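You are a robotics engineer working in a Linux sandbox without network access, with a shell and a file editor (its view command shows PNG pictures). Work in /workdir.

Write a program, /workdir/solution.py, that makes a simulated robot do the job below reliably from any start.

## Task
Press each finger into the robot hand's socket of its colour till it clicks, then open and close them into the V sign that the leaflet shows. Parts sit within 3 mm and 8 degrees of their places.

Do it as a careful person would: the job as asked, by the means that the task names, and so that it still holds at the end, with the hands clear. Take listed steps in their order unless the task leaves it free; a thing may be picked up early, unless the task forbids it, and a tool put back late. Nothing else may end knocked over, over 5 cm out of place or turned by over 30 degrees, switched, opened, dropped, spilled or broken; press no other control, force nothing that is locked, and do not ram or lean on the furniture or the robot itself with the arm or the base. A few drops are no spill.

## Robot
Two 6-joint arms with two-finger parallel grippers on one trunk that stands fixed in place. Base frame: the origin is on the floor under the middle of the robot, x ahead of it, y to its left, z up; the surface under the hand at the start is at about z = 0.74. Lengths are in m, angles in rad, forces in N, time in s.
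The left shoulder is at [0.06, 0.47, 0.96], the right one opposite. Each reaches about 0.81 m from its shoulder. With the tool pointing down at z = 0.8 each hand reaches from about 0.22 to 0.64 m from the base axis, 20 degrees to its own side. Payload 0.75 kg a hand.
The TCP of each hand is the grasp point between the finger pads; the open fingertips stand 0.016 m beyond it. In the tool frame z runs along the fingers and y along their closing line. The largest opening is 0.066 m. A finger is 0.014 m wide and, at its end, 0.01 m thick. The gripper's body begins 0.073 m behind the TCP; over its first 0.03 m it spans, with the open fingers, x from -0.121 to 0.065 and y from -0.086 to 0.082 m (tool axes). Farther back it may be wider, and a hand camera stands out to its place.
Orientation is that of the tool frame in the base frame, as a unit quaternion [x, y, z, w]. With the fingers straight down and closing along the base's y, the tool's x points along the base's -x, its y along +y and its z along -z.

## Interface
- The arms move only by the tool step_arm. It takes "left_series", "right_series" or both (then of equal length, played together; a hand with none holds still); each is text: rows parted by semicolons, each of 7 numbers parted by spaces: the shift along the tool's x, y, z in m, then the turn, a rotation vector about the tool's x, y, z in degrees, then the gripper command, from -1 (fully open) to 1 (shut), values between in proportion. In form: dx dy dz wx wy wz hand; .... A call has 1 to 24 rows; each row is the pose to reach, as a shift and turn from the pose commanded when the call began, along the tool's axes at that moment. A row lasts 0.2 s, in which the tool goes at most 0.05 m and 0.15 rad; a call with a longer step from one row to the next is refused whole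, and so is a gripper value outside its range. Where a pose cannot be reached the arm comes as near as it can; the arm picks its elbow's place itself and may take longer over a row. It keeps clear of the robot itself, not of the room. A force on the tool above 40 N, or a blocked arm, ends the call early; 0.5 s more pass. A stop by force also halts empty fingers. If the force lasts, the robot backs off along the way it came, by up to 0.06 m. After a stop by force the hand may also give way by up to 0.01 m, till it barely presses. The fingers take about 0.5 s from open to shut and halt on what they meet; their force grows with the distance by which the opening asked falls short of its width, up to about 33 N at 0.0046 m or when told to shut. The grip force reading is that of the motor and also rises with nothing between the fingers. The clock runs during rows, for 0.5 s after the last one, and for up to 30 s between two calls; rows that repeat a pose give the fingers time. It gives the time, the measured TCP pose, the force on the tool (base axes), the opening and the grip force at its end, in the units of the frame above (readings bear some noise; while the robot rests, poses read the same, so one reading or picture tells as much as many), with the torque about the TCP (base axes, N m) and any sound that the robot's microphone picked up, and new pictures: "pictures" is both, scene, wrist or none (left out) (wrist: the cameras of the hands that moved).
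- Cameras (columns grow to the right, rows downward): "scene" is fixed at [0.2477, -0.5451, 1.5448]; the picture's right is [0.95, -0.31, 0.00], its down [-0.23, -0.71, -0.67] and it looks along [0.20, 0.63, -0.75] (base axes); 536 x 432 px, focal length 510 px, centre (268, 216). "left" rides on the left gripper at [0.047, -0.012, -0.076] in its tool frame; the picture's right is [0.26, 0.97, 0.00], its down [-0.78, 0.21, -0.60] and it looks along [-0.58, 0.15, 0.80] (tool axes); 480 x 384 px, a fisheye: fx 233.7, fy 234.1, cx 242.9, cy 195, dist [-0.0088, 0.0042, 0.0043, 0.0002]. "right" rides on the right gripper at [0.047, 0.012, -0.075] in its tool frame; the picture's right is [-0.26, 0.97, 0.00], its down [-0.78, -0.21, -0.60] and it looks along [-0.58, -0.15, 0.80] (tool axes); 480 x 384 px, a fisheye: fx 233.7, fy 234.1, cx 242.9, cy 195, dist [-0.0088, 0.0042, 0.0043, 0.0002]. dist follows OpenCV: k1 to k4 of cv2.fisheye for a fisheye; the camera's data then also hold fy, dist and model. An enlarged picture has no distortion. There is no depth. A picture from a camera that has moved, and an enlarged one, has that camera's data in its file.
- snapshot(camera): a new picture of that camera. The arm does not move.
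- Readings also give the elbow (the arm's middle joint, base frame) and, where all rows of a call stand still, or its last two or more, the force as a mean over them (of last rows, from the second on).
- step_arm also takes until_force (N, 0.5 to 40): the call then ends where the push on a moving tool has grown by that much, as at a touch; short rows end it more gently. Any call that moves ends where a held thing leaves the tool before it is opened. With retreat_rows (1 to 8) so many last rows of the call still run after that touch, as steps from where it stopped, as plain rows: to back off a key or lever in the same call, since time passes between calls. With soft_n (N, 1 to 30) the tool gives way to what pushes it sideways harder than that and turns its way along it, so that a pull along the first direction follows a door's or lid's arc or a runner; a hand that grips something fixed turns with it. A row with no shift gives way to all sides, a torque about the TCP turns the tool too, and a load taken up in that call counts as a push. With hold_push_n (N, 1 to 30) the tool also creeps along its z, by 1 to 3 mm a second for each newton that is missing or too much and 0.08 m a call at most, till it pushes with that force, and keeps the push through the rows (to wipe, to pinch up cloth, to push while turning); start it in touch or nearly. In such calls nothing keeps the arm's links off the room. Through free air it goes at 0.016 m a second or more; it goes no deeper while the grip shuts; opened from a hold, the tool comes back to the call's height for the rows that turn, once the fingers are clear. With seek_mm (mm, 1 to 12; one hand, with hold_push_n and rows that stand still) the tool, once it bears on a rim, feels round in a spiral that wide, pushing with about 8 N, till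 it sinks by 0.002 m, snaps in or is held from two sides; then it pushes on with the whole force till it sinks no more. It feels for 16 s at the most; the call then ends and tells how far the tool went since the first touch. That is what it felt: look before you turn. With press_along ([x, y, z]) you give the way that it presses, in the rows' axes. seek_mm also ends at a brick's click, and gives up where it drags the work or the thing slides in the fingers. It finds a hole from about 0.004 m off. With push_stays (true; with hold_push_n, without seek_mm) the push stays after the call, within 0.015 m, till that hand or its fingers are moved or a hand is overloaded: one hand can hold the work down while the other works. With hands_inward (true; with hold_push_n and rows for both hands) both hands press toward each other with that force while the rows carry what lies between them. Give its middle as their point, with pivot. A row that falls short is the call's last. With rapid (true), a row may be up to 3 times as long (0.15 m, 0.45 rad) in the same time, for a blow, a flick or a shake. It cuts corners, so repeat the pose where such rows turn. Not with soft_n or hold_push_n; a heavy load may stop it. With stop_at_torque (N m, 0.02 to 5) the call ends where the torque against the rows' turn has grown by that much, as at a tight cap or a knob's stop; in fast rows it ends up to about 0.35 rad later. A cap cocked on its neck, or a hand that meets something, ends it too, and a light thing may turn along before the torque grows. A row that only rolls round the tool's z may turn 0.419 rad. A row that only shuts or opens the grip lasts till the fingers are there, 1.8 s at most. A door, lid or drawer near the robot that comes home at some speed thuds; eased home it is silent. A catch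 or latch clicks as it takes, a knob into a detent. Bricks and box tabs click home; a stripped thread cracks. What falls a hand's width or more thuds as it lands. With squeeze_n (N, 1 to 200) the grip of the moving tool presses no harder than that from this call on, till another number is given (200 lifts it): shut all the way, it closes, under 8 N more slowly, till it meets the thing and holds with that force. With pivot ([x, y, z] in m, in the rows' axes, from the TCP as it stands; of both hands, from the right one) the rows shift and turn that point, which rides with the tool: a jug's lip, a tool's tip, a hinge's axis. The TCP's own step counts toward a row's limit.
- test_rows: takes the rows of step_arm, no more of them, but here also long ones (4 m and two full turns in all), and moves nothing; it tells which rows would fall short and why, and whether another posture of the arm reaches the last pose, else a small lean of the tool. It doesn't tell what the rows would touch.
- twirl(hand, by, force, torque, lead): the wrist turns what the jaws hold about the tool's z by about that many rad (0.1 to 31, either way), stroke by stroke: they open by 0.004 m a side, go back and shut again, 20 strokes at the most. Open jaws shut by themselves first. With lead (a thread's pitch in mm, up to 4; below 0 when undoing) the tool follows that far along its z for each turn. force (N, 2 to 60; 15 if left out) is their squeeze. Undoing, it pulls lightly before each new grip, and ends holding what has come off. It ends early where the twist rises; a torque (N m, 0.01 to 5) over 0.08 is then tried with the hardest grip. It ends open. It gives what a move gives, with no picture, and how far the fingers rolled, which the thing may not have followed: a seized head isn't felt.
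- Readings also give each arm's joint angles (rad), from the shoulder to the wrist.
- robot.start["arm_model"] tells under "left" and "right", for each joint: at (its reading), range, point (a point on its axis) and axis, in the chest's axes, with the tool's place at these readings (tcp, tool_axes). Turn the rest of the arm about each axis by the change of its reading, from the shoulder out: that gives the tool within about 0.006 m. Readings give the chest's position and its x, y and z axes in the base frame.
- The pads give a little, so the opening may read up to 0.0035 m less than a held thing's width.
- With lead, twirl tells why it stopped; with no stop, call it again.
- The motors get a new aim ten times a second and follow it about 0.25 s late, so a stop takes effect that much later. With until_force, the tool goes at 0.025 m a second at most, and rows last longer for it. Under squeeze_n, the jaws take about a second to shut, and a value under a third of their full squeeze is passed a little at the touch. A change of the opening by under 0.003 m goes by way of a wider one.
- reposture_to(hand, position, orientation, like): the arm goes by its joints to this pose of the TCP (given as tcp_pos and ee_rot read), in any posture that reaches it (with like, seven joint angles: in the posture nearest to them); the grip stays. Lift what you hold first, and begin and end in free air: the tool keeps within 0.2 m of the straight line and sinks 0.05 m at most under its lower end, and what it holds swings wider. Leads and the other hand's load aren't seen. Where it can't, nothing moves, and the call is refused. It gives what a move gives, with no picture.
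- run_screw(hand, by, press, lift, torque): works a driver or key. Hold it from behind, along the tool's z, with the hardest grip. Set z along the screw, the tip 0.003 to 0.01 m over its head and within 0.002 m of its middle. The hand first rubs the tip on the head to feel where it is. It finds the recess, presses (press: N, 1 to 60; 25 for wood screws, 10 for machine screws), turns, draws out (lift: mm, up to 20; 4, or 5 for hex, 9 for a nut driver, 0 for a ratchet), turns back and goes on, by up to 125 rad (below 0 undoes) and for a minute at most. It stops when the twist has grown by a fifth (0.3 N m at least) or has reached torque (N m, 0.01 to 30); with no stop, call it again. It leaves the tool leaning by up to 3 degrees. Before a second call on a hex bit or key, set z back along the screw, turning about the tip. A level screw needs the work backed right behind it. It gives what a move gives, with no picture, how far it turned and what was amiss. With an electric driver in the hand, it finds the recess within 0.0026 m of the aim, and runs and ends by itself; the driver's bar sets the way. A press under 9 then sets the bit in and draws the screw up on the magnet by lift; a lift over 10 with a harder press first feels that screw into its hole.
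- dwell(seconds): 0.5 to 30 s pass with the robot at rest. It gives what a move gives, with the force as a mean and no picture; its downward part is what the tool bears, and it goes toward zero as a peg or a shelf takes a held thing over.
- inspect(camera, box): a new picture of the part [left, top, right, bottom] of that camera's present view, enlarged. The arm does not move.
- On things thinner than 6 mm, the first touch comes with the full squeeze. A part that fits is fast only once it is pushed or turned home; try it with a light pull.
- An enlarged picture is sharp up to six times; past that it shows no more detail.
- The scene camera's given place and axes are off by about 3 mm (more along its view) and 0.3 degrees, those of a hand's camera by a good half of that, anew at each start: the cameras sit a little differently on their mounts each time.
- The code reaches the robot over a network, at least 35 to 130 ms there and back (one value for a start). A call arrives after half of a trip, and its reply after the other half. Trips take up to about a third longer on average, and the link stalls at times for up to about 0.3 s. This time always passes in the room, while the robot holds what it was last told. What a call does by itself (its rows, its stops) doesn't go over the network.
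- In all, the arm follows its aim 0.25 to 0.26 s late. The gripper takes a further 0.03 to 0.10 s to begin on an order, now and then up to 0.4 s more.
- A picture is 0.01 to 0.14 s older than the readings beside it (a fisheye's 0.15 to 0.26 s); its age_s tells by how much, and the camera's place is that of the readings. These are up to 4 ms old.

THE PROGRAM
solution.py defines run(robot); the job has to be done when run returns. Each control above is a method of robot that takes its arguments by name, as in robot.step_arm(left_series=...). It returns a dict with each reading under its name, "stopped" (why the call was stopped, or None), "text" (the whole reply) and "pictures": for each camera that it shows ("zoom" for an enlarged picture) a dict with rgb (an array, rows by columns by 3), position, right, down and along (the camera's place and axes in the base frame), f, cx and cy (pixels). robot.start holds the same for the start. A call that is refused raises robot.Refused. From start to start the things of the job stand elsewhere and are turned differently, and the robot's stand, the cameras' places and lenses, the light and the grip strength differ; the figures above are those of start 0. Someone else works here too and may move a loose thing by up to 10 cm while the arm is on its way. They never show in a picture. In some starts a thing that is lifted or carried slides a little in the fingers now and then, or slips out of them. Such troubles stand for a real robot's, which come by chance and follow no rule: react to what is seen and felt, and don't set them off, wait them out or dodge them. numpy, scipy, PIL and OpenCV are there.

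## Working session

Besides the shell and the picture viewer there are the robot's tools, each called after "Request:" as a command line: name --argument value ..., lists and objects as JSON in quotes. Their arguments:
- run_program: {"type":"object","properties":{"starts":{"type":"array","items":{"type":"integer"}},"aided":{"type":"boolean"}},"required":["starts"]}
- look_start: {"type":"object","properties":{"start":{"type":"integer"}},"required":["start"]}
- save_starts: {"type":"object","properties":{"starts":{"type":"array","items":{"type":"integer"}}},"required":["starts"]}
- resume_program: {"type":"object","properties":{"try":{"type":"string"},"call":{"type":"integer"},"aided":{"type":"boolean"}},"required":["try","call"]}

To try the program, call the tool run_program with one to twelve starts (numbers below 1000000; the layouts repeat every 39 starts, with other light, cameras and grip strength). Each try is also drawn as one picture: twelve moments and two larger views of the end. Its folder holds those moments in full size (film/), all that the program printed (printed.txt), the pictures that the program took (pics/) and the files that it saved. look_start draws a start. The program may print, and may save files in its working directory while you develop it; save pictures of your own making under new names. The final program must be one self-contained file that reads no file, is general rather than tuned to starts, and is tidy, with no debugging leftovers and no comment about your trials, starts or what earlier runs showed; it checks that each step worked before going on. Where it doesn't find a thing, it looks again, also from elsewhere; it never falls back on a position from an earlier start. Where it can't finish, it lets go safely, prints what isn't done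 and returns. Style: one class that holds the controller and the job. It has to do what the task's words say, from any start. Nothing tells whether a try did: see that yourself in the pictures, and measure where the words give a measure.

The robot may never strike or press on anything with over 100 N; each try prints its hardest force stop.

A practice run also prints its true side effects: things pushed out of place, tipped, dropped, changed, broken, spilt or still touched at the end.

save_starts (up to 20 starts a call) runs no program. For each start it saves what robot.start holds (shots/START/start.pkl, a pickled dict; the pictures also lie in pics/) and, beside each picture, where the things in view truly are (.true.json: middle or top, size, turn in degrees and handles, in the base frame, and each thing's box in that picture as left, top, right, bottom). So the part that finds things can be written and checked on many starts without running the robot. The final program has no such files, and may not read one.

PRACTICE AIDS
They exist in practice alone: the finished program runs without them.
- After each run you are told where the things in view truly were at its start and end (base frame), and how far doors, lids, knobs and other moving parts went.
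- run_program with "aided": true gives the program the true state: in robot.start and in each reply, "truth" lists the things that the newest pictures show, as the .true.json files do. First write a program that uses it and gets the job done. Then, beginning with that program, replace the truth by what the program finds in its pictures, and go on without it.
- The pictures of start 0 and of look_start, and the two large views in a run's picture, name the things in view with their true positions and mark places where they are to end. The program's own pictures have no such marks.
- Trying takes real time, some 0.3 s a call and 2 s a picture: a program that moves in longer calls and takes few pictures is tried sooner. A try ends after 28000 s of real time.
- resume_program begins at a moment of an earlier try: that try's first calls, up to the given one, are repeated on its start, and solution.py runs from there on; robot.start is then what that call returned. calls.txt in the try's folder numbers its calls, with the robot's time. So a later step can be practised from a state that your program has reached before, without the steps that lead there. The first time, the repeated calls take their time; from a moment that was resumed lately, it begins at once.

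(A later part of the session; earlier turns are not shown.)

```bash
cd /workdir; cat src/f_room.py src/g_grips.py src/m_job.py
```

```text
# ---------------------------------------------------------------- keeping clear
# A box is a 4 x 4 array: its pose above, and in the last row its half sizes and the gap to keep round it.

def boxes(*spans, gap=0.0):
    """Boxes from spans (x0, x1, y0, y1, z0, z1) in mm."""
    spans = np.array(spans, float).reshape(-1, 3, 2) * MM
    out = np.tile(np.eye(4), (len(spans), 1, 1))
    out[:, :3, 3], out[:, 3, :3], out[:, 3, 3] = spans.mean(2), np.abs(np.diff(spans)[..., 0]) / 2, gap * MM
    return out


def moved(T, group, gap=0.0):
    out = group.copy()
    out[:, :3] = T[:3, :3] @ group[:, :3]
    out[:, :3, 3] += T[:3, 3]
    out[:, 3, 3] += gap * MM
    return out


def clearance(A, B, enough=0.04):
    """The least spare distance between two groups of boxes, by separating axes; at most enough."""
    reach = [np.linalg.norm(group[:, 3, :3], axis=1) + group[:, 3, 3] for group in (A, B)]
    offset = B[None, :, :3, 3] - A[:, None, :3, 3]
    i, j = np.nonzero((offset ** 2).sum(2) < (reach[0][:, None] + reach[1] + enough) ** 2)
    if not len(i):
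        return enough
    a, b, back = A[i, 3, :3], B[j, 3, :3], A[i, :3, :3].transpose(0, 2, 1)
    R, t = back @ B[j, :3, :3], back @ offset[i, j, :, None]
    size, m, n = np.abs(R), [1, 2, 0], [2, 0, 1]
    faces_a = np.abs(t[..., 0]) - a - (size * b[:, None]).sum(2)
    faces_b = np.abs((t * R).sum(1)) - b - (size * a[..., None]).sum(1)
    edges = (np.abs(t[:, n] * R[:, m] - t[:, m] * R[:, n]) - a[:, m, None] * size[:, n] - a[:, n, None] * size[:, m]
             - b[:, None, m] * size[:, :, n] - b[:, None, n] * size[:, :, m])
    edges = np.where(size < 0.999, edges / np.sqrt(np.maximum(1 - R ** 2, 1e-6)), -np.inf)
    gaps = np.c_[faces_a, faces_b, edges.reshape(-1, 9)].max(1) - A[i, 3, 3] - B[j, 3, 3]
    return min(gaps.min(), enough)


HAND_BOXES = boxes((-50, 50, -13, 13, -60, 0), (-42, 42, -17, 17, -98, -60), (51, 77, -37, -11, -78, -62),
                   (20, 76, -36, 8, -85, -78), (-34, 34, -34, 34, -140, -98), (-76, 76, -68, 68, -156, -140))
HOLDER_BOXES = boxes((-115, 115, -17, 33, -36, 0))
WRIST_BOXES = boxes((-21, 21, -86, 86, -98, -73), (-32, 32, -86, 86, -106, -96), (28, 65, -24, 24, -100, -73),
                    (-121, -68, -28, 28, -130, -76), (-70, 28, -24, 24, -130, -104), (-38, 38, -38, 38, -220, -130), gap=3)
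JAW_BOXES = boxes(*[(-half, half, 0, thick, back, front) for front, back, half, thick in (
    (16, 11, 7.5, 10), (11, 5, 9.5, 10.5), (5, -2, 12, 12), (-2, -9, 14.5, 14), (-9, -17, 17.5, 16), (-17, -26, 20.5, 19.5),
    (-26, -38, 25, 24), (-38, -73, 28, 27))])


def jaw_boxes(opening):
    return np.concatenate([moved(T, JAW_BOXES) for _, T in jaws(np.eye(4), opening)])


@functools.cache
def gripper_boxes(opening):
    return np.concatenate([jaw_boxes(opening), WRIST_BOXES])


def arm_boxes(arm, joints, carried):
    """The arm's links, with boxes that ride on its tool."""
    shoulder, elbow, _, tool = links(arm, joints)
    return np.concatenate([moved(tool, carried), moved(shoulder, LINK_BOXES), moved(elbow, LINK_BOXES)])


def as_body(group):
    corners = np.array(list(itertools.product((-1, 1), repeat=3)))
    return body(*[solid(carry(box, corners * box[3, :3]) / MM, BLACK, spacing=500) for box in group])


LINK_BOXES = boxes((-38, 38, -38, 38, -20, 320), gap=10)
WRIST, LINK = as_body(WRIST_BOXES), as_body(LINK_BOXES)


def finger_boxes(name, T, bends):
    """One group of boxes for the base and one for each segment."""
    shape = FINGERS[name]
    groups = [np.concatenate([boxes((-8, 8, -8.9, 8.9, 0, 8.7), (-5.8, 5.8, -4.5, 4.5, -14, 0)),
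                              moved(shape.hinge, boxes((-9.2, 9.2, -8.2, 8.2, -9, 7)))])]
    groups += [boxes((-9.2, 9.2, -8.2, 8.2, 9, length / MM + 7)) for length in shape.lengths[:-1]]
    groups.append(boxes((-8.8, 8.8, -8.3, 8.3, 9, shape.lengths[-1] / MM - 3)))
    return [moved(S, group) for S, group in zip(segments(name, T, bends), groups)]


# ---------------------------------------------------------------- ways to hold and to push a finger

SHUT, HELD, OPEN, WIDE = 0.0, 15 * MM, 29 * MM, 66 * MM
BITE = inv(JAW_MIDDLE) @ shift(z=-8 * MM)
DOWN = spin(Y, 180)
CLOSED, SLACK = 86, 4.5
SIGN = {"red": (1, 1), "yellow": (1, 1), "blue": (CLOSED, CLOSED), "green": (CLOSED, CLOSED), "orange": (CLOSED,)}


def backed(T, *distances):
    """Tool poses drawn back along the tool by these distances in mm."""
    return [T @ shift(z=-d * MM) for d in distances]


def grips(name, bends):
    """The tool poses, in a finger's frame, at which the jaws can close on it."""
    shape, parts = FINGERS[name], segments(name, np.eye(4), bends)
    last = len(shape.lengths)
    spots = [("knuckle", 0, shape.hinge, X, 0.0), ("collar", 0, shift(z=7 * MM), Y, 1.0)]
    for axis in (X, Y):
        spots.append(("end", last, parts[last] @ shift(z=shape.lengths[-1] - 9 * MM), axis, 0.6 + 0.2 * axis[1]))
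        spots.append(("shaft", 1, parts[1] @ shift(z=21 * MM), axis, 0.6 + 0.2 * axis[1]))
    if last > 1:
        spots.append(("knuckle", 1, parts[1] @ shift(z=shape.lengths[0]), X, 0.3))
    else:
        spots.append(("top", 1, parts[1] @ shift(z=shape.lengths[0] - 6 * MM) @ spin(X, 5), X, 1.2))
    own, found = np.concatenate(finger_boxes(name, np.eye(4), bends)), []
    for (kind, part, spot, axis, cost), tilt in itertools.product(spots, range(0, 360, 10)):
        for flip in (0, 180):
            T = spot @ spin(axis, tilt) @ spin(Z, flip + 90 * axis[0]) @ DOWN @ BITE
            if clearance(moved(T, gripper_boxes(19.5 * MM)), own, MM) > 0.1 * MM and all(
                    clearance(moved(B, gripper_boxes(OPEN)), own, 3 * MM) > 2 * MM for B in backed(T, 15, 35)):
                found.append(SimpleNamespace(T=T, tilt=tilt, kind=kind, part=part, sideways=axis[0] > 0, cost=cost + np.linalg.norm(spot[:3, 3]) / 0.05))
    return found


def squeeze_between(A, B):
    """A cost for how close two grippers come when one takes a finger over from the other; infinite if too close."""
    if A[:3, 2] @ B[:3, 2] > 0.75 or np.linalg.norm(A[:3, 3] - B[:3, 3]) < 20 * MM:
        return np.inf
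    gap = 15 * MM
    for a, b in [(0, 0), (0, 25), (25, 0), (0, 60), (60, 0)]:
        gap = clearance(moved(*backed(A, a), gripper_boxes(OPEN)), moved(*backed(B, b), gripper_boxes(OPEN)), gap)
        if gap < 5 * MM:
            return np.inf
    return 12 * MM / gap - 0.8


def tool_turns(tilts, sides, rolls):
    """Tool orientations that lean from straight down by these angles, to so many sides and with so many rolls."""
    return np.array([spin(Z, side) @ spin(Y, tilt) @ spin(Z, roll - side) @ DOWN for tilt in tilts
                     for side in range(0, 360, 360 // sides if tilt else 360) for roll in range(0, 360, 360 // rolls)])


MEETINGS = (np.array([shift(*at) for at in itertools.product(
    (0.33, 0.38, 0.43), (-0.12, -0.06, 0, 0.06, 0.12), (0.92, 0.98, 1.04, 1.1))])[:, None]
    @ tool_turns((0, 25, 50, 75), 12, 12)).reshape(-1, 4, 4)
WATCH_TURNS = tool_turns((0, 15, 30, 45, 60), 12, 18)
PUSH_TURNS = tool_turns((0, 10, 20, 32, 45, 60, 75), 18, 18)


def pinches(name, bends, goal, part):
    """A family of strokes that hold the far end of a segment and take the hinges to the goal.

    at(angles) gives the tool's pose for each stroke in the hand's frame. With one hinge to move, the segment may
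    turn between jaws that hold its sides; else the tool turns with it.
    """
    def end(angles):
        return segments(name, shape.socket, angles)[part] @ shift(z=along)

    def at(angles):
        slip = np.tile(np.eye(4), (len(turns), 1, 1))
        slip[:, :3, :3] = Rotation.from_euler("x", lag * sum((bends - angles)[:part]), True).as_matrix()
        return end(angles) @ slip @ turns

    shape = FINGERS[name]
    last = part == len(shape.lengths)
    along = shape.lengths[part - 1] - 12 * MM * last
    holds = [(True, lag) for lag in ((0.55, 0.8, 1) if part == 1 else (0,))] + [(False, 0)] * last
    rows = [(spin(X if sideways else Y, tilt) @ spin(Z, flip + 90 * sideways) @ spin(X, lean) @ DOWN @ BITE @ shift(aside * MM, 0, -MM),
             lag, (lean / 12) ** 2 + lag / 2 + abs(aside) / 8)
            for (sideways, lag), tilt, flip, lean, aside in itertools.product(
                holds, range(0, 360, 10), (0, 180), (0, -10, 10, -20, 20), (0, -4, 4))]
    turns, lag, cost = map(np.array, zip(*[row for row in rows if (end(bends) @ row[0])[2, 2] < 0.2]))
    return SimpleNamespace(at=at, goal=goal, part=part, away=None, opening=np.full(len(turns), OPEN), firm=lag == 0,
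                           levers=along * DEG * (np.arange(len(bends)) == part - 1),
                           cost=cost + np.arccos(-at(bends)[:, 2, 2]) / 3)


def pushes(name, bends, goal, part, short):
    """A family of strokes that push a segment, short mm from its far end, with the shut jaws or with one open jaw."""
    shape, sense = FINGERS[name], np.sign(sum((goal - bends)[:part]))
    tips = np.array([[[x, y, z] for y in ys for x, z in ((7, 16), (-7, 16), (10, 8), (-10, 8))]
                     for ys in ((-10, 10), (33, 43), (-43, -33))]) * MM + JAW_MIDDLE[:3, 3]

    def face(angles):
        return segments(name, shape.socket, angles)[part] @ shift(0, sense * 8.3 * MM, shape.lengths[part - 1] - short * MM)

    turns = PUSH_TURNS[PUSH_TURNS[:, :3, 2] @ face(goal)[:3, 1] * sense < 0.2]
    turn, tip, aside = [index.ravel() for index in np.meshgrid(np.arange(len(turns)), np.arange(3), (0, -5, 5))]
    turns, corners = turns[turn], np.einsum("nij,nkj->nki", turns[turn, :3, :3], tips[tip])

    def at(angles):
        surface, T = face(angles), turns.copy()
        normal = sense * surface[:3, 1]
        height = corners @ normal
        lowest = height.min(1, keepdims=True)
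        share = np.exp((lowest - height) / (1.5 * MM))
        touch = np.einsum("nk,nki->ni", share / share.sum(1, keepdims=True), corners)
        T[:, :3, 3] = (surface[:3, 3] + np.outer(aside * MM, surface[:3, 0]) - touch
                       + (touch @ normal - lowest[:, 0])[:, None] * normal)
        return T

    return SimpleNamespace(at=at, goal=goal, part=part, away=lambda angles: sense * face(angles)[:3, 1],
                           opening=np.where(tip, WIDE, SHUT), firm=np.zeros(len(tip), bool),
                           levers=DEG * np.array([max(sum(shape.lengths[k:part]) - short * MM, 0) for k in range(len(bends))]),
                           cost=np.abs(aside) / 10 + np.arccos(-turns[:, 2, 2]) + 0.2 * (tip > 0) + short / 30)


def stand_off(family, angles):
    """The tool poses that lead away from a stroke's touch: just clear of the finger, then farther back."""
    T = family.at(angles)
    if family.away:
        T = shift(*8 * MM * family.away(angles)) @ T
    return backed(T, 0, 24)


def strokes(name, bends):
    """Families of strokes that take a seated finger nearer to the sign; those that leave more to do cost more.

    Between straight neighbours there is no room for the jaws, so a tip is curled and uncurled with the finger
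    leaning half forward.
    """
    def offer(kind, part, goal, cost, *details):
        families.append(kind(name, bends, np.array(goal, float), part, *details))
        families[-1].cost += cost

    families, goal, base, tip = [], SIGN[name], bends[0], bends[-1]
    if len(bends) == 1 or goal[1] == CLOSED and abs(tip - CLOSED) < SLACK:
        goal = (CLOSED, tip)[:len(bends)]
        for short in (12, 22, 32) if len(bends) == 1 else (3,):
            offer(pushes, 1, goal, 0, short)
        offer(pinches, 1, goal, 1)
    elif goal[1] == CLOSED and base < 25:
        for lean, cost in (70, 0), (50, 0.5):
            offer(pushes, *((2, (lean, tip), cost, 10) if tip < 45 else (1, (lean, tip), cost, 3)))
    elif goal[1] == CLOSED:
        for lean, step in itertools.product((30, 40, 50), (90, 45, 25)):
            offer(pinches, 2, (lean, min(tip + step, CLOSED)), max(CLOSED - tip - step, 0) / 20)
        offer(pinches, 1, (45 if base > 62 else 80, tip), 6)
    elif tip < 20:
        for short in 10, 20:
            offer(pushes, 2, goal, 0, short)
        if base > 35:
            offer(pinches, 2, (max(base - 30, 30), 3), 3)
            offer(pinches, 1, (max(base - 40, 30), tip), 3)
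    elif base > 65:
        for lean, cost in (45, 0), (55, 0.6):
            offer(pinches, 1, (lean, tip), cost)
    else:
        for lean, step in itertools.product((40, 50, 60, 70, 85), (90, 45, 25)):
            offer(pinches, 2, (lean, max(tip - step, 8)), max(tip - step - 8, 0) / 20 + max(lean - 50, 0) / 15)
    return families


# ---------------------------------------------------------------- the job

TABLE = 0.74
PASS = 2.0
ROOMY = 18 * MM
FOUND, CLEAR = 0.45, 0.7
SLIPPED, GRIPPED = ((1.5, 6, 1.5), (3, 1, 3), (3, 1)), ((0.7, 1.5, 0.7), (0.8, 0.5, 0.8), (2, 0.5))
SEATED = (0, 0, 5)
SIDES = ("left", "right")
OTHER = {"left": "right", "right": "left"}
PARKED = {"left": shift(0.3, 0.45, 1.1) @ DOWN, "right": shift(0.3, -0.45, 1.1) @ DOWN}
STANDS = {"hand": (HAND, HAND_BOXES, 156 * MM), "holder": (HOLDER, HOLDER_BOXES, 36 * MM)}
BELIEF = {"left": slice(0, 6), "right": slice(6, 12), "hand": slice(12, 15), "holder": slice(15, 18)}


class Setback(Exception):
    """A step did not work out."""


def cheapest(options, judge, count=1, leeway=0.0):
    """The count options with the least total of their own cost and judge(option), or within a leeway of the least."""
    found = []
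    for option in sorted(options, key=lambda o: o.cost):
        if not np.isfinite(option.cost) or len(found) >= count and option.cost + leeway > found[count - 1].total:
            break
        option.total = option.cost + judge(option)
        if np.isfinite(option.total):
            found = sorted(found + [option], key=lambda o: o.total)
    return found[:count]


class Job:
    def __init__(self, robot):
        self.robot, self.now = robot, robot.start
        self.arms = {side: arm_geometry(self.now["arm_model"][side], np.array(self.now["chest position"])) for side in SIDES}
        self.lead = {side: np.zeros(6) for side in SIDES}
        self.opening = {side: WIDE for side in SIDES}
        self.frames = {name: np.eye(4) for name in ("table", *SIDES)}
        self.fingers = {}
        self.room = None
        self.belief = np.zeros(18)
        self.doubt = np.diag([0.8, 0.8, 0.8, 3, 2, 4] * 2 + [1] * 6) ** 2 * DEG ** 2
        self.lenses = self.now["pictures"]
        self.mounts = {side: camera_mount(self.lenses[side], self.reading(side), self.now[side + "_grip_width"]) for side in SIDES}
        self.heard, self.clicked = [], set()
        self.chance = np.random.default_rng(0)
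```

```bash
cd /workdir; cat src/p_plan.py src/q_moves.py
```

```text
    # ------------------------------------------------------------ what is where

    def reading(self, side):
        return pose(Rotation.from_quat(self.now[side + "_ee_rot"]).as_rotvec(), self.now[side + "_tcp_pos"])

    def joints(self, side):
        """An arm's joint angles: those of its motors and the errors learned so far."""
        return posture(self.arms[side], self.reading(side)) + self.belief[BELIEF[side]]

    def tool(self, side):
        return links(self.arms[side], self.joints(side))[-1]

    def upright(self, name, belief):
        x, y, turn = belief[BELIEF[name]]
        return pose(Z * turn, (x, y, TABLE + STANDS[name][2]))

    def believe(self, name, T, millimetres, degrees):
        """Takes a stand's place afresh, with how far that may be off."""
        part = BELIEF[name]
        self.belief[part] = *T[:2, 3], heading(T) * DEG
        self.doubt[part], self.doubt[:, part] = 0, 0
        self.doubt[part, part] = np.diag([millimetres * MM, millimetres * MM, degrees * DEG]) ** 2
        self.frames[name] = self.upright(name, self.belief)

    def learn(self, side, name, focus):
        """A Kalman step on the arm's joint errors and a stand's place, from where the arm's camera has just seen it."""
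        def surprise(belief):
            expected = inv(links(arm, motors + belief[BELIEF[side]])[-1]) @ self.upright(name, belief)
            return np.r_[carry(seen, point) - carry(expected, point), turn_of(seen @ inv(expected))]

        arm, motors = self.arms[side], posture(self.arms[side], self.reading(side))
        seen, point = inv(self.tool(side)) @ self.frames[name], carry(inv(self.frames[name]), focus)
        part, belief, noise = BELIEF[name], self.belief, np.diag([2.5 * MM] * 3 + [0.8 * DEG] * 3) ** 2
        self.doubt[part, part] += np.diag([0.7 * MM, 0.7 * MM, 0.3 * DEG]) ** 2
        for _ in range(4):
            H = np.array([surprise(belief) - surprise(belief + d) for d in 1e-5 * np.eye(18)]).T * 1e5
            news, weigh = surprise(belief) + H @ (belief - self.belief), np.linalg.inv(H @ self.doubt @ H.T + noise)
            if news @ weigh @ news > 25:
                self.doubt[part, part] += np.diag([10 * MM, 10 * MM, 4 * DEG]) ** 2
            else:
                belief = self.belief + self.doubt @ H.T @ weigh @ news
        if belief is not self.belief:
            self.belief, self.doubt = belief, self.doubt - self.doubt @ H.T @ weigh @ H @ self.doubt
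        self.level()
        self.frames[name] = self.tool(side) @ seen

    def frame(self, name):
        """The pose of a stand, the table or an arm's tool, as the latest look has corrected it."""
        return self.frames[name] @ self.tool(name) if name in SIDES else self.frames[name]

    def place_of(self, name):
        return self.frame(self.fingers[name].on) @ self.fingers[name].T

    def fence_in(self):
        """Keeps the arms off the robot's base, the table, what lies beside the work and the leaflets behind it."""
        corners = np.array(list(itertools.product((-1, 1), (-1, 1), (0,))))
        xy = np.vstack([carry(self.frames["hand"], corners * [0.07, 0.062, 0]),
                        carry(self.frames["holder"], corners * [0.115, 0.025, 0] + [0, 0.008, 0])]) / MM
        right, left = xy[:, 1].min() - 70, xy[:, 1].max() + 70
        leaflet = moved(shift(xy[:, 0].max() * MM + 0.01, 0, TABLE) @ spin(Y, 17), boxes((0, 300, -900, 900, 0, 300)))
        self.room = np.concatenate([leaflet, moved(shift(z=TABLE), boxes(
            (0, 900, -900, 900, -100, 0), (-300, 180, -900, 900, 0, 88),
            (230, 900, left, 900, 0, 80), (230, 900, -900, right, 0, 90)))])

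    def level(self):
        """Drops the corrections of the latest looks, which hold only near the pose that they were taken from."""
        self.frames.update({name: self.upright(name, self.belief) for name in STANDS})
        self.frames.update({side: np.eye(4) for side in SIDES})

    def carried(self, side):
        """Boxes of a gripper and the finger that it holds, in its tool's frame."""
        load = [group for name, f in self.fingers.items() if f.on == side for group in finger_boxes(name, f.T, f.bends)]
        return np.concatenate([gripper_boxes(HELD if load else self.opening[side]), *load])

    def arm_room(self, side, gap):
        return moved(self.frames[side], arm_boxes(self.arms[side], self.joints(side), self.carried(side)), gap)

    def obstacles(self, without=None, near=(), gap=8):
        """Boxes of all that stands on the table. Things get a gap in mm, unless a camera has them near."""
        groups = [self.room] + [moved(self.frames[name], shape, gap * (name not in near)) for name, (_, shape, _) in STANDS.items()]
        for name, f in self.fingers.items():
            if name != without and f.on not in SIDES:
                groups.append(moved(self.frame(f.on), np.concatenate(finger_boxes(name, f.T, f.bends)), gap * (f.on not in near)))
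        return np.concatenate(groups)

    # ------------------------------------------------------------ planning

    def effort(self, side, poses):
        """The arm's strain over runs of tool poses (... x steps x 4 x 4); infinite where it can't go through them."""
        joints = posture(self.arms[side], np.asarray(poses))
        jumps = np.abs(np.diff(joints, axis=-2)).max((-1, -2), initial=0) > 1.2
        return np.where(jumps, np.inf, strain(self.arms[side], joints).max(-1))

    def tightness(self, side, stages, obstacles):
        """A cost for how close the arm comes to obstacles in stages of (tool pose, boxes on the tool)."""
        arm, gap = self.arms[side], 20 * MM
        for T, carried in stages:
            gap = clearance(arm_boxes(arm, posture(arm, T), carried), obstacles, gap)
            if gap < 1.5 * MM:
                return np.inf
        return 6 * MM / gap - 0.3

    def blindness(self, side, T, opening, points, focus):
        """A cost for how little of these points, and most of those near the focus, an arm's camera would see."""
        mount, weight = self.mounts[side], 1 / (1 + ((points - focus) ** 2).sum(1) / 0.05 ** 2)
        seen = weight @ in_view(self.lenses[side], T @ mount, points, jaws(T, opening)) / weight.sum()
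        return max(0.5 / seen - 0.8, 0) if seen > 0.15 else np.inf

    def vantage(self, side, points, blockers, preference):
        """A tool pose in open space from which an arm's camera sees most of the points, or None.

        preference(rays) gives a cost for the directions in which it may look at them.
        """
        def judge(option):
            gap = clearance(arm_boxes(self.arms[side], posture(self.arms[side], option.T), gripper_boxes(WIDE)), obstacles)
            if gap < ROOMY:
                return np.inf
            seen = in_view(self.lenses[side], option.T @ self.mounts[side], points, blockers + jaws(option.T, WIDE), 11 * MM).mean()
            return 4 * (1 - seen) + 20 * (0.04 - gap) if seen > 0.5 else np.inf

        obstacles = np.concatenate([self.obstacles(gap=15), self.arm_room(OTHER[side], 25)])
        sights = np.array([carry(self.mounts[side], distance * unit(Z - 0.2 * Y)) for distance in (0.18, 0.24, 0.31)])
        poses = np.repeat(WATCH_TURNS[:, None], len(sights), 1)
        poses[..., :3, 3] = points.mean(0) - np.einsum("nij,kj->nki", WATCH_TURNS[:, :3, :3], sights)
        poses = poses.reshape(-1, 4, 4)
        rays = points.mean(0) - (poses @ self.mounts[side])[:, :3, 3]
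        cost = self.effort(side, poses[:, None]) + np.linalg.norm(rays, axis=1) / 0.15 + preference(unit(rays))
        best = cheapest([SimpleNamespace(T=T, cost=c) for T, c in zip(poses, cost)], judge, leeway=0.2)
        return best[0].T if best else None

    def rate(self, side, choices, stages, obstacles):
        """The grips with which an arm gets through stages(grip), a list of (tool pose, opening), best first."""
        options = [SimpleNamespace(side=side, grip=grip, stages=stages(grip)) for grip in choices]
        for option in options:
            option.cost = option.grip.cost / 2 + self.effort(side, [T for T, _ in option.stages])
        return cheapest(options, lambda o: self.tightness(side, [(T, gripper_boxes(w)) for T, w in o.stages], obstacles), 200)

    def picks(self, name, side, choices):
        """Ways to take a finger from where it is."""
        def stages(grip):
            T = self.place_of(name) @ grip.T
            return [*[(B, OPEN) for B in backed(T, 0, 26)], *[(shift(z=up) @ T, HELD) for up in (0, 0.026)]]

        return self.rate(side, choices, stages, self.obstacles(name, near=[self.fingers[name].on]))

    def places(self, name, side, choices):
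        """Ways to set a finger into its socket."""
        def stages(grip):
            T = self.frames["hand"] @ FINGERS[name].socket @ grip.T
            return [*[(B, OPEN) for B in backed(T, 0, 24)], *[(shift(z=up) @ T, HELD) for up in (0, 0.02, 0.04)]]

        options = self.rate(side, choices, stages, self.obstacles(name, near=["hand"]))
        points, seat = carry(self.frames["hand"], HAND.point[::25]), (self.frames["hand"] @ FINGERS[name].socket)[:3, 3]
        for option in options:
            option.total += 0.5 * (1 + option.stages[0][0][2, 2]) + self.blindness(side, *option.stages[-2], points, seat)
        return sorted((o for o in options if np.isfinite(o.total)), key=lambda o: o.total)

    def meeting(self, give, take):
        """Where a finger can pass from one arm's grip to the other's, or None."""
        def judge(option):
            A, B = [arm_boxes(self.arms[o.side], posture(self.arms[o.side], option.T @ o.grip.T), gripper_boxes(OPEN))
                    for o in (give, take)]
            if min(clearance(A[-2:], B), clearance(A, B[-2:])) < 0.02:
                return np.inf
            return sum(self.tightness(o.side, [(T, gripper_boxes(OPEN)) for T in backed(option.T @ o.grip.T, 0, 70)], obstacles)
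                       for o in (give, take))

        obstacles, places = self.obstacles(gap=35), MEETINGS @ inv(take.grip.T)
        cost = sum(self.effort(o.side, np.stack(backed(places @ o.grip.T, 0, 70), 1)) for o in (give, take))
        cost += np.linalg.norm(MEETINGS[:, :3, 3] - [0.38, 0, 0.98], axis=1) / 0.3
        best = cheapest([SimpleNamespace(T=places[i], cost=cost[i]) for i in np.argsort(cost)[:200]], judge)
        return best[0] if best else None

    def fetch_plan(self, name, starts, choices):
        """The cheapest chain of grips from one of the starts into the socket, passing from arm to arm as needed."""
        def judge(pair):
            cost = squeeze_between(pair.start.grip.T, pair.next.grip.T)
            pair.meeting = self.meeting(pair.start, pair.next) if np.isfinite(cost) else None
            return cost + max(pair.meeting.total - 1, 0) if pair.meeting else np.inf

        plans = [SimpleNamespace(start=start, next=None, total=start.total + place.total)
                 for start in starts for place in self.places(name, start.side, [start.grip])]
        ends = []
        for passes in (1, 2, 3):
            limit = min((plan.total for plan in plans), default=np.inf)
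            if limit < PASS * passes + 2:
                break
            if passes == 1:
                ends = [place for side in SIDES for place in self.places(name, side, choices)]
            else:
                ends = [SimpleNamespace(side=side, grip=grip, total=grip.cost / 2 + PASS + best.total, next=best.end)
                        for side in SIDES for grip in choices if grip.tilt % 30 == 0
                        for best in cheapest([SimpleNamespace(end=end, cost=end.total) for end in ends if end.side != side],
                                             lambda o: squeeze_between(grip.T, o.end.grip.T))]
            pairs = [SimpleNamespace(start=start, next=end, cost=start.total + PASS + end.total)
                     for start in starts for end in ends if start.side != end.side]
            plans += cheapest([pair for pair in pairs if pair.cost < limit], judge)
        return min(plans, key=lambda plan: plan.total, default=None)

    def stroke_plan(self, name, families):
        """The best stroke of these families on a seated finger, with the arm to make it."""
        hand, bends = self.frames["hand"], self.fingers[name].bends
        obstacles, points = self.obstacles(name, near=["hand"]), carry(hand, HAND.point[::25])

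        def judge(option):
            family, poses = option.family, option.poses
            if any(clearance(moved(poses[k], WRIST_BOXES), obstacles, 2 * MM) < 1.5 * MM for k in (4, 1)):
                return np.inf
            carried = gripper_boxes(option.opening)
            for k, (T, parts) in enumerate(zip(poses, family.parts)):
                touching = 1 < k < 6
                if clearance(moved(T, carried), np.concatenate(parts), 3 * MM) < (-3 if touching and family.away else 2) * MM:
                    return np.inf
                if touching and not family.away and clearance(
                        moved(T, gripper_boxes(HELD)), np.concatenate(parts[:family.part]), 3 * MM) < 1.5 * MM:
                    return np.inf
            cost = self.tightness(option.side, [(T, carried) for T in poses], obstacles)
            if np.isfinite(cost):
                cost += self.blindness(option.side, poses[0], option.opening, points, poses[2][:3, 3])
                cost += self.blindness(option.side, poses[5], min(option.opening, WIDE if family.away else HELD), family.points, poses[5][:3, 3])
            return cost

        options = []
        for family in families:
            path = np.linspace(bends, family.goal, 4)
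            poses = hand @ np.stack([*stand_off(family, bends)[::-1], *map(family.at, path), *stand_off(family, family.goal)], 1)
            family.parts = [finger_boxes(name, hand @ FINGERS[name].socket, path[k]) for k in (0, 0, 0, 1, 2, 3, 3, 3)]
            family.points = np.vstack([carry(T, part.point[::20]) for part, T in zip(
                FINGERS[name].bodies, segments(name, hand @ FINGERS[name].socket, family.goal))][1:])
            for side in SIDES:
                cost = family.cost + self.effort(side, poses)
                options += [SimpleNamespace(side=side, family=family, index=i, poses=poses[i], opening=family.opening[i],
                                            cost=cost[i]) for i in np.flatnonzero(np.isfinite(cost))]
        return next(iter(cheapest(options, judge, leeway=0.8)), None)

    # ------------------------------------------------------------ moving

    def send(self, side, aims, **options):
        """Sends an arm's motors through these joint aims, one a row."""
        arm, grip = self.arms[side], np.clip(1 - 2 * self.opening[side] / WIDE, -1, 1)
        aimed = {s: self.joints(s) + self.lead[s] for s in SIDES}
        first, *poses = [links(arm, aim - self.belief[BELIEF[side]])[-1] for aim in (aimed[side], *aims)]
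        rows = [(*D[:3, 3], *turn_of(D) / DEG, grip) for D in inv(first) @ np.array(poses)]
        series = "; ".join(" ".join("%.5f" % value for value in row) for row in rows)
        self.now = self.robot.step_arm(**{side + "_series": series}, **options)
        short = self.now["stopped"] or "out of reach" in self.now["text"]
        aimed[side] = self.joints(side) if short else aims[-1]
        self.lead = {s: aimed[s] - self.joints(s) for s in SIDES}
        self.heard += [line for line in self.now["text"].splitlines() if line.startswith("heard")]
        if short:
            raise Setback("the %s arm %s" % (side, "met something" if self.now["stopped"] else "fell short"))

    def follow(self, side, path, **options):
        """Takes an arm along a path of joint angles, with its aim ahead by what friction and sag hold back."""
        arm = self.arms[side]
        for i in range(0, len(path), 20):
            at, aims = self.joints(side), []
            lead = self.lead[side] = np.clip(self.lead[side], *dead_band(arm, at))
            for joints in path[i:i + 20]:
                lead, at = np.clip(lead + 8 * (joints - at), *dead_band(arm, joints)), joints
                aims.append(joints + lead)
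            self.send(side, aims + aims[-1:], **options)

    def go(self, side, poses, step=12 * MM, tolerance=None, **options):
        """Moves the tool in straight lines through these poses, and tries again till it is within a tolerance of the last."""
        for _ in range(4 if tolerance else 1):
            path = [between(A, B, t) for A, B in zip([self.tool(side), *poses], poses)
                    for n in [1 + int(max(np.array(apart(A, B)) / (step, 4 * step)))] for t in np.arange(1, n + 1) / n]
            joints = posture(self.arms[side], np.array([self.tool(side), *path]))
            if np.abs(np.diff(joints, axis=0)).max() > 0.6 or np.isinf(strain(self.arms[side], joints[-1], spare=0)):
                raise Setback("the %s arm can't reach" % side)
            self.follow(side, joints[1:], **options)
            poses = poses[-1:]
            if tolerance and apart(self.tool(side), poses[0])[0] < tolerance:
                break

    def jaws_to(self, side, opening, squeeze=200):
        self.opening[side] = opening
        self.send(side, [self.joints(side) + self.lead[side]] * 2, squeeze_n=squeeze)

    def way_out(self, side, T, carried, obstacles):
        """Tool poses that lead from T to open space, mostly backward and up."""
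        def gap(P):
            joints = posture(arm, P)
            return clearance(arm_boxes(arm, joints, carried), obstacles) if np.isfinite(strain(arm, joints, 0.06)) else -np.inf

        arm, way = self.arms[side], []
        back = -T[:3, 2]
        moves = [10 * MM * unit(ahead + aside) for ahead in (back, Z) for aside in (0, X, -X, Y, -Y, Z)] + [-10 * MM * X]
        while gap(T) < ROOMY and len(way) < 16:
            T = max((shift(*move) @ T for move in moves), key=lambda P: gap(P) + 0.15 * (P - T)[:3, 3] @ (back + Z))
            way.append(T)
        return way

    def travel(self, side, T):
        """Takes an arm through open space to a pose, on a short way that keeps well clear."""
        def crowding(joints):
            gap = clearance(arm_boxes(arm, joints, carried), obstacles, 0.06)
            return 3 * (1 - gap / 0.06) ** 2 if gap > least and links(arm, joints)[-1][0, 3] > nearest else np.inf

        arm, carried = self.arms[side], self.carried(side)
        obstacles = np.concatenate([self.obstacles(), self.arm_room(OTHER[side], 20)])
        poses = np.array([self.tool(side), T])
        ends = posture(arm, poses)
        least = min(ROOMY, *(clearance(arm_boxes(arm, end, carried), obstacles) for end in ends)) - 4 * MM
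        nearest = min(0.32, *poses[:, 0, 3]) - 0.01
        stops = list(ends)
        for size in np.linspace(0.02, 0.3, 600):
            shares = self.chance.choice([0, 1, self.chance.random()]) + size * self.chance.normal(0, 0.5, 6)
            aside = size * (self.chance.normal(0, 0.5, 3) + Z * self.chance.random())
            joints = posture(arm, shift(*aside) @ links(arm, ends[0] + shares * (ends[1] - ends[0]))[-1])
            if np.isfinite(strain(arm, joints, 0.06)) and np.isfinite(crowding(joints)):
                stops.append(joints)
        path = best_way(np.array(stops), crowding)
        if path is None:
            raise Setback("no free way for the %s arm" % side)
        self.follow(side, path)

    def withdraw(self, side):
        """Takes an arm from close to things out into open space."""
        obstacles = np.concatenate([self.obstacles(gap=0), self.arm_room(OTHER[side], 0)])
        way = self.way_out(side, self.tool(side), self.carried(side), obstacles)
        if way:
            self.go(side, way, 20 * MM)

    def park(self, side):
        if apart(self.tool(side), PARKED[side])[0] > 0.03:
            self.travel(side, PARKED[side])
```

```bash
cd /workdir; cat src/r_look.py src/s_fetch.py src/t_pose.py
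```

```text
    # ------------------------------------------------------------ looking

    def close_up(self, side, focus):
        """An enlarged picture from an arm's camera, centred on a point."""
        lens = self.lenses[side]
        point = carry(inv(self.frame(side) @ self.mounts[side]), focus)
        half = np.clip(0.09 * lens["f"] / np.linalg.norm(point), 45, 125)
        middle = np.clip(project(lens, point), half, np.array(lens["rgb"].shape[1::-1]) - half)
        box = [float(round(value)) for value in (*(middle - half), *(middle + half))]
        return {**self.robot.inspect(camera=side, box=box)["pictures"]["zoom"], "eye": side}

    def shown(self, frames, fingers):
        """(body, pose) pairs of the stands among these frames, and of these fingers."""
        pairs = [(STANDS[name][0], T) for name, T in frames.items() if name in STANDS]
        for name, f in fingers.items():
            pairs += zip(FINGERS[name].bodies, segments(name, frames[f.on] @ f.T, f.bends))
        return pairs

    def arm_shapes(self, side, tool):
        """(body, pose) pairs of an arm whose tool is seen at this pose, jaws first."""
        shoulder, elbow = links(self.arms[side], self.joints(side))[:2]
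        return jaws(tool, self.now[side + "_grip_width"]) + [(WRIST, tool), (LINK, shoulder), (LINK, elbow)]

    def match(self, pictures, focus, loose, search=False):
        """Fits the loose frames and fingers to the pictures, turning them about the focus.

        loose tells for each how far it may be off: in degrees, in mm and, for a finger, in degrees at its hinges.
        For a finger these may differ from axis to axis of what bears it.
        """
        def state(x):
            frames, fingers = dict(before), dict(inside)
            for name in sorted(loose, key=FINGERS.__contains__):
                turn, slide, bends = np.split(x[slots[name]:][:len(spreads[name])] * spreads[name], [3, 6])
                f = fingers.get(name)
                pivot = carry(inv(before[f.on]), focus) if f else focus
                nudge = pose(turn * DEG, pivot + slide * MM) @ shift(*-pivot)
                if f:
                    fingers[name] = SimpleNamespace(on=f.on, T=nudge @ f.T, bends=f.bends + bends)
                else:
                    frames[name] = nudge @ before[name]
            return frames, fingers

        def build(eye, x):
            frames, fingers = state(x)
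            camera = inv(frames[eye] @ self.mounts[eye])
            return [(thing, camera @ T) for thing, T in self.shown({name: frames[name] for name in wanted}, fingers)]

        def blockers(eye, x):
            frames = state(x)[0]
            things = [pair for side in SIDES for pair in self.arm_shapes(side, frames[side])[:2 if side == eye else None]]
            things += self.shown({side: frames[side] for side in SIDES}, held)
            return [(thing, inv(frames[eye] @ self.mounts[eye]) @ T) for thing, T in things]

        before = {name: self.frame(name) for name in self.frames}
        inside = {name: f for name, f in self.fingers.items() if name in loose or f.on in loose}
        held = {name: f for name, f in self.fingers.items() if name not in inside and f.on in SIDES}
        wanted = [name for name in before if name in loose or any(f.on == name for f in inside.values())]
        spreads = {name: np.concatenate([np.ones(3) * turn, np.ones(3) * slide, *(np.resize(b, len(inside[name].bends)) for b in bend)])
                   for name, (turn, slide, *bend) in loose.items()}
        slots = dict(zip(spreads, np.cumsum([0, *map(len, spreads.values())])))
        views = [SimpleNamespace(picture=picture, size=sum(map(len, spreads.values())), build=functools.partial(build, picture["eye"]),
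                                 blockers=functools.partial(blockers, picture["eye"])) for picture in pictures]
        result = fit(views, search)
        result.views, result.spread, (result.frames, result.fingers) = views, np.concatenate([*spreads.values()]), state(result.x)
        owners = np.array([name for name in wanted if name in STANDS] + [name for name in inside for _ in FINGERS[name].bodies])
        result.shares = {name: (result.found @ (owners[result.link] == name) + 40) / (result.weight @ (owners[result.link] == name) + 60)
                         for name in set(owners)}
        return result

    def adopt(self, result):
        for name, f in result.fingers.items():
            self.fingers[name] = SimpleNamespace(on=f.on, T=f.T, bends=np.clip(f.bends, 0, 95))
        self.frames.update({name: T @ inv(self.tool(name)) if name in SIDES else T for name, T in result.frames.items()})

    def look(self, eyes, focus, loose, search=False):
        """Corrects the loose frames and fingers by pictures from these cameras; searches wider if they match poorly."""
        pictures = [self.close_up(eye, focus) for eye in eyes]
        result = self.match(pictures, focus, loose, search)
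        if result.share < CLEAR:
            wider = self.match(pictures, focus, {name: [2.5 * np.array(s) for s in spread] for name, spread in loose.items()}, True)
            result = wider if wider.score > 1.08 * result.score else result
        if result.share < FOUND:
            raise Setback("the %s camera doesn't find the %s" % (eyes[0], " and ".join(loose)))
        self.adopt(result)
        return result

    def watch(self, side, points, preference):
        """Takes an empty arm to where it sees these points on the hand. Tells whether there is such a place."""
        other, focus = OTHER[side], points.mean(0)
        blockers = self.shown({name: self.frame(name) for name in self.frames}, self.fingers) + self.arm_shapes(other, self.frame(other))
        T = self.vantage(side, points, blockers, preference)
        if T is None:
            return False
        self.jaws_to(side, WIDE)
        self.travel(side, T)
        self.look([side], focus, {side: (3, 7), "hand": (0, 0)}, search=True)
        return True

    # ------------------------------------------------------------ from the holder into the hand

    def come_near(self, side, anchor, poses, focus):
        """Brings the tool from afar to the last of these poses and corrects their anchor frame on the way.

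        The poses and the focus, which the camera is to watch, are given in the anchor's frame.
        """
        obstacles = np.concatenate([self.obstacles(), self.arm_room(OTHER[side], 0)])
        base = self.frame(anchor)
        way = [inv(base) @ T for T in self.way_out(side, base @ poses[0], self.carried(side), obstacles)[::-1]] + poses
        self.travel(side, base @ way[0])
        self.look([side], carry(base, focus), {anchor: (3, 7)}, search=True)
        if anchor in STANDS:
            self.learn(side, anchor, carry(base, focus))
        for leg in way[:-len(poses)], poses:
            if leg:
                self.go(side, [self.frame(anchor) @ T for T in leg])
                self.look([side], carry(self.frame(anchor), focus), {anchor: (1, 2)})

    def home_in(self, side, target, focus, loose, tolerance):
        """Moves to target() and looks again, till the tool is within a tolerance of what the picture then asks for."""
        for _ in range(4):
            self.go(side, [target()], 6 * MM, tolerance)
            self.look([side], focus, loose)
            if apart(self.tool(side), target())[0] < 1.5 * tolerance:
                return

    def take(self, name, side, grip):
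        """Closes an arm's jaws on a finger."""
        anchor = self.fingers[name].on
        self.jaws_to(side, OPEN)
        T = self.fingers[name].T @ grip.T
        self.come_near(side, anchor, backed(T, 26), T[:3, 3])
        focus, loose = carry(self.frame(anchor), T[:3, 3]), {anchor: (1, 2), name: (2, 0.7, 3)}
        self.look([side], focus, loose)
        for back in (18, 0):
            self.home_in(side, lambda: backed(self.place_of(name) @ grip.T, back)[0], focus, loose, 1.0 * MM)
        self.jaws_to(side, SHUT)
        if not 14 * MM < self.now[side + "_grip_width"] < 20 * MM:
            raise Setback("the grip on the %s finger failed" % name)
        f = self.fingers[name]
        f.on, f.T = side, inv(self.tool(side)) @ self.place_of(name)

    def check_hold(self, name):
        side = self.fingers[name].on
        if self.now[side + "_grip_width"] < 12 * MM:
            raise Setback("the %s finger slipped out" % name)
        self.look([side], self.tool(side)[:3, 3], {name: SLIPPED}, search=True)

    def let_go(self, side):
        self.jaws_to(side, OPEN)
        self.go(side, backed(self.tool(side), 26))
        self.withdraw(side)
        self.level()

    def pick(self, name, option):
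        side = option.side
        self.park(OTHER[side])
        self.take(name, side, option.grip)
        self.go(side, [shift(z=26 * MM) @ self.tool(side)], 6 * MM)
        self.withdraw(side)
        self.level()
        self.check_hold(name)

    def pass_on(self, name, plan):
        giver, taker = plan.start.side, plan.next.side
        self.park(taker)
        self.travel(giver, plan.meeting.T @ plan.start.grip.T)
        self.check_hold(name)
        self.take(name, taker, plan.next.grip)
        self.let_go(giver)
        self.check_hold(name)

    def set_in(self, name):
        """Lowers a held finger into its socket and presses it home, with the other arm's camera watching from the side."""
        def above(height):
            return self.frames["hand"] @ socket @ shift(z=height * MM) @ inv(self.fingers[name].T)

        def look():
            self.look(eyes, focus, loose)
            *aside, height = carry(self.offset(name), -14 * MM * Z) / MM
            return np.hypot(*aside), height + 14

        side, socket = self.fingers[name].on, FINGERS[name].socket
        self.park(OTHER[side])
        self.come_near(side, "hand", [inv(self.frames["hand"]) @ above(40)], socket[:3, 3])
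        seat = self.frames["hand"] @ socket
        eyes, focus, loose = [side], carry(seat, 10 * MM * Z), {"hand": (1, 2), name: GRIPPED}
        look()
        self.go(side, [above(28)], 3 * MM)
        look()
        gap = carry(seat, np.array(list(itertools.product((-4, 4), (-4, 4), (0, 7, 14, 21)))) * MM)
        if self.watch(OTHER[side], gap, lambda rays: 2 * (1 - np.abs(rays @ seat[:3, 0]))):
            eyes, loose = [side, OTHER[side]], {**loose, OTHER[side]: (0.5, 1.5)}
        heights = []
        for _ in range(16):
            aside, height = look()
            heights.append(height)
            if height < 7 or self.heard:
                return self.press(name, look)
            if len(heights) > 2 and np.ptp(heights[-3:]) < 1.5 and not 15 < height < 19:
                break
            if height > 19:
                height = max(height - 10, (height + 14) / 2)
            elif height > 13 and aside > 1.2:
                height = height - 1 if height > 16 else 21
            else:
                height = max(height - 6, 4)
            self.go(side, [above(height)], 3 * MM)
        raise Setback("the %s finger doesn't go into its socket" % name)

    def offset(self, name):
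        """A finger's pose relative to its seat."""
        return inv(self.frames["hand"] @ FINGERS[name].socket) @ self.place_of(name)

    def press(self, name, look):
        """Presses a held finger down its socket till it clicks."""
        side, arm = self.fingers[name].on, self.arms[self.fingers[name].on]
        for _ in range(11):
            if self.heard or self.now[side + "_force"][2] > 24:
                break
            aim = links(arm, self.joints(side) + self.lead[side])[-1]
            self.send(side, [posture(arm, shift(*-down * MM * self.frames["hand"][:3, 2]) @ aim) for down in (1.5, 3, 3)])
        look()
        if not self.heard:
            raise Setback("the %s finger didn't click" % name)

    def release(self, name):
        """Leaves a held finger in its socket."""
        f = self.fingers[name]
        side, arm, at = f.on, self.arms[f.on], self.joints(f.on)
        self.send(side, [at + np.mean(dead_band(arm, at), 0)] * 2)
        f.on, f.T = "hand", inv(self.frames["hand"]) @ self.place_of(name)
        self.let_go(side)
        self.clicked.add(name) if any("snap" in sound for sound in self.heard) else None
        if name in self.clicked:
            f.T = FINGERS[name].socket

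    def held_as(self, name):
        f = self.fingers[name]
        grip = min(grips(name, f.bends), key=lambda g: np.dot(apart(g.T, inv(f.T)), (100, 3)))
        grip.T = inv(f.T)
        return SimpleNamespace(side=f.on, grip=grip, total=0.0)

    def fetch(self, name, plan):
        self.pick(name, plan.start)
        for _ in range(5):
            plan = self.fetch_plan(name, [self.held_as(name)], grips(name, self.fingers[name].bends))
            if plan is None:
                raise Setback("no way to set the %s finger in" % name)
            if plan.next is None:
                break
            self.pass_on(name, plan)
        self.heard.clear()
        self.set_in(name)
        self.release(name)

    # ------------------------------------------------------------ making the sign

    def stroke(self, name, plan):
        """Makes a stroke on a seated finger, in short steps with a look after each."""
        def look():
            self.look([side], self.tool(side)[:3, 3], loose)
            return self.fingers[name].bends

        def clear_of(angles):
            return [self.frames["hand"] @ T[i] for T in stand_off(family, angles)]

        side, family, i, loose = plan.side, plan.family, plan.index, {"hand": (1, 2), name: SEATED}
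        self.park(OTHER[side])
        self.jaws_to(side, plan.opening)
        bends = self.fingers[name].bends
        self.come_near(side, "hand", [stand_off(family, bends)[1][i]], family.at(bends)[i][:3, 3])
        self.go(side, [between(*clear_of(look()), 0.5)])
        look()
        self.home_in(side, lambda: clear_of(self.fingers[name].bends)[0], self.tool(side)[:3, 3], loose, 1.0 * MM)
        aim = bends = self.fingers[name].bends
        if not family.away:
            self.jaws_to(side, SHUT, squeeze=20 if family.firm[i] else 4)
        left = abs(family.levers @ (family.goal - bends))
        change, lost = (family.goal - bends) / left, 0.0
        while left > 0.8 * MM and lost < 8 * MM and np.abs(family.goal - bends)[family.levers > 0].max() > 2:
            step, hand = min(0.75 * left + 0.5 * MM, 9 * MM), self.frames["hand"]
            if family.firm[i]:
                aim, hand = bends, self.tool(side) @ inv(family.at(bends)[i])
            self.go(side, [hand @ family.at(aim + share * step * change)[i] for share in (1 / 3, 2 / 3, 1)], 4 * MM)
            aim, self.fingers[name].bends = aim + step * change, np.clip(bends + step * change, 0, 95)
            bends, before = look(), left
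            left = family.levers @ (family.goal - bends) * np.sign(family.levers @ change)
            lost += step - (before - left)
            log('      reach %.1f done %.1f of %.1f'%(step*1000,lost*1000,left*1000))
        self.jaws_to(side, plan.opening)
        ends = clear_of(bends)
        self.go(side, [shift(*(self.tool(side) - self.frames["hand"] @ family.at(bends)[i])[:3, 3]) @ T for T in ends], 6 * MM)
        look()
        self.withdraw(side)
        self.level()

    def pose_finger(self, name):
        for _ in range(10):
            if np.abs(self.fingers[name].bends - SIGN[name]).max() < SLACK:
                return
            plan = self.stroke_plan(name, strokes(name, self.fingers[name].bends))
            if plan is None:
                raise Setback("no way to reach the %s finger" % name)
            self.stroke(name, plan)
        raise Setback("the %s finger doesn't take its place in the sign" % name)
```

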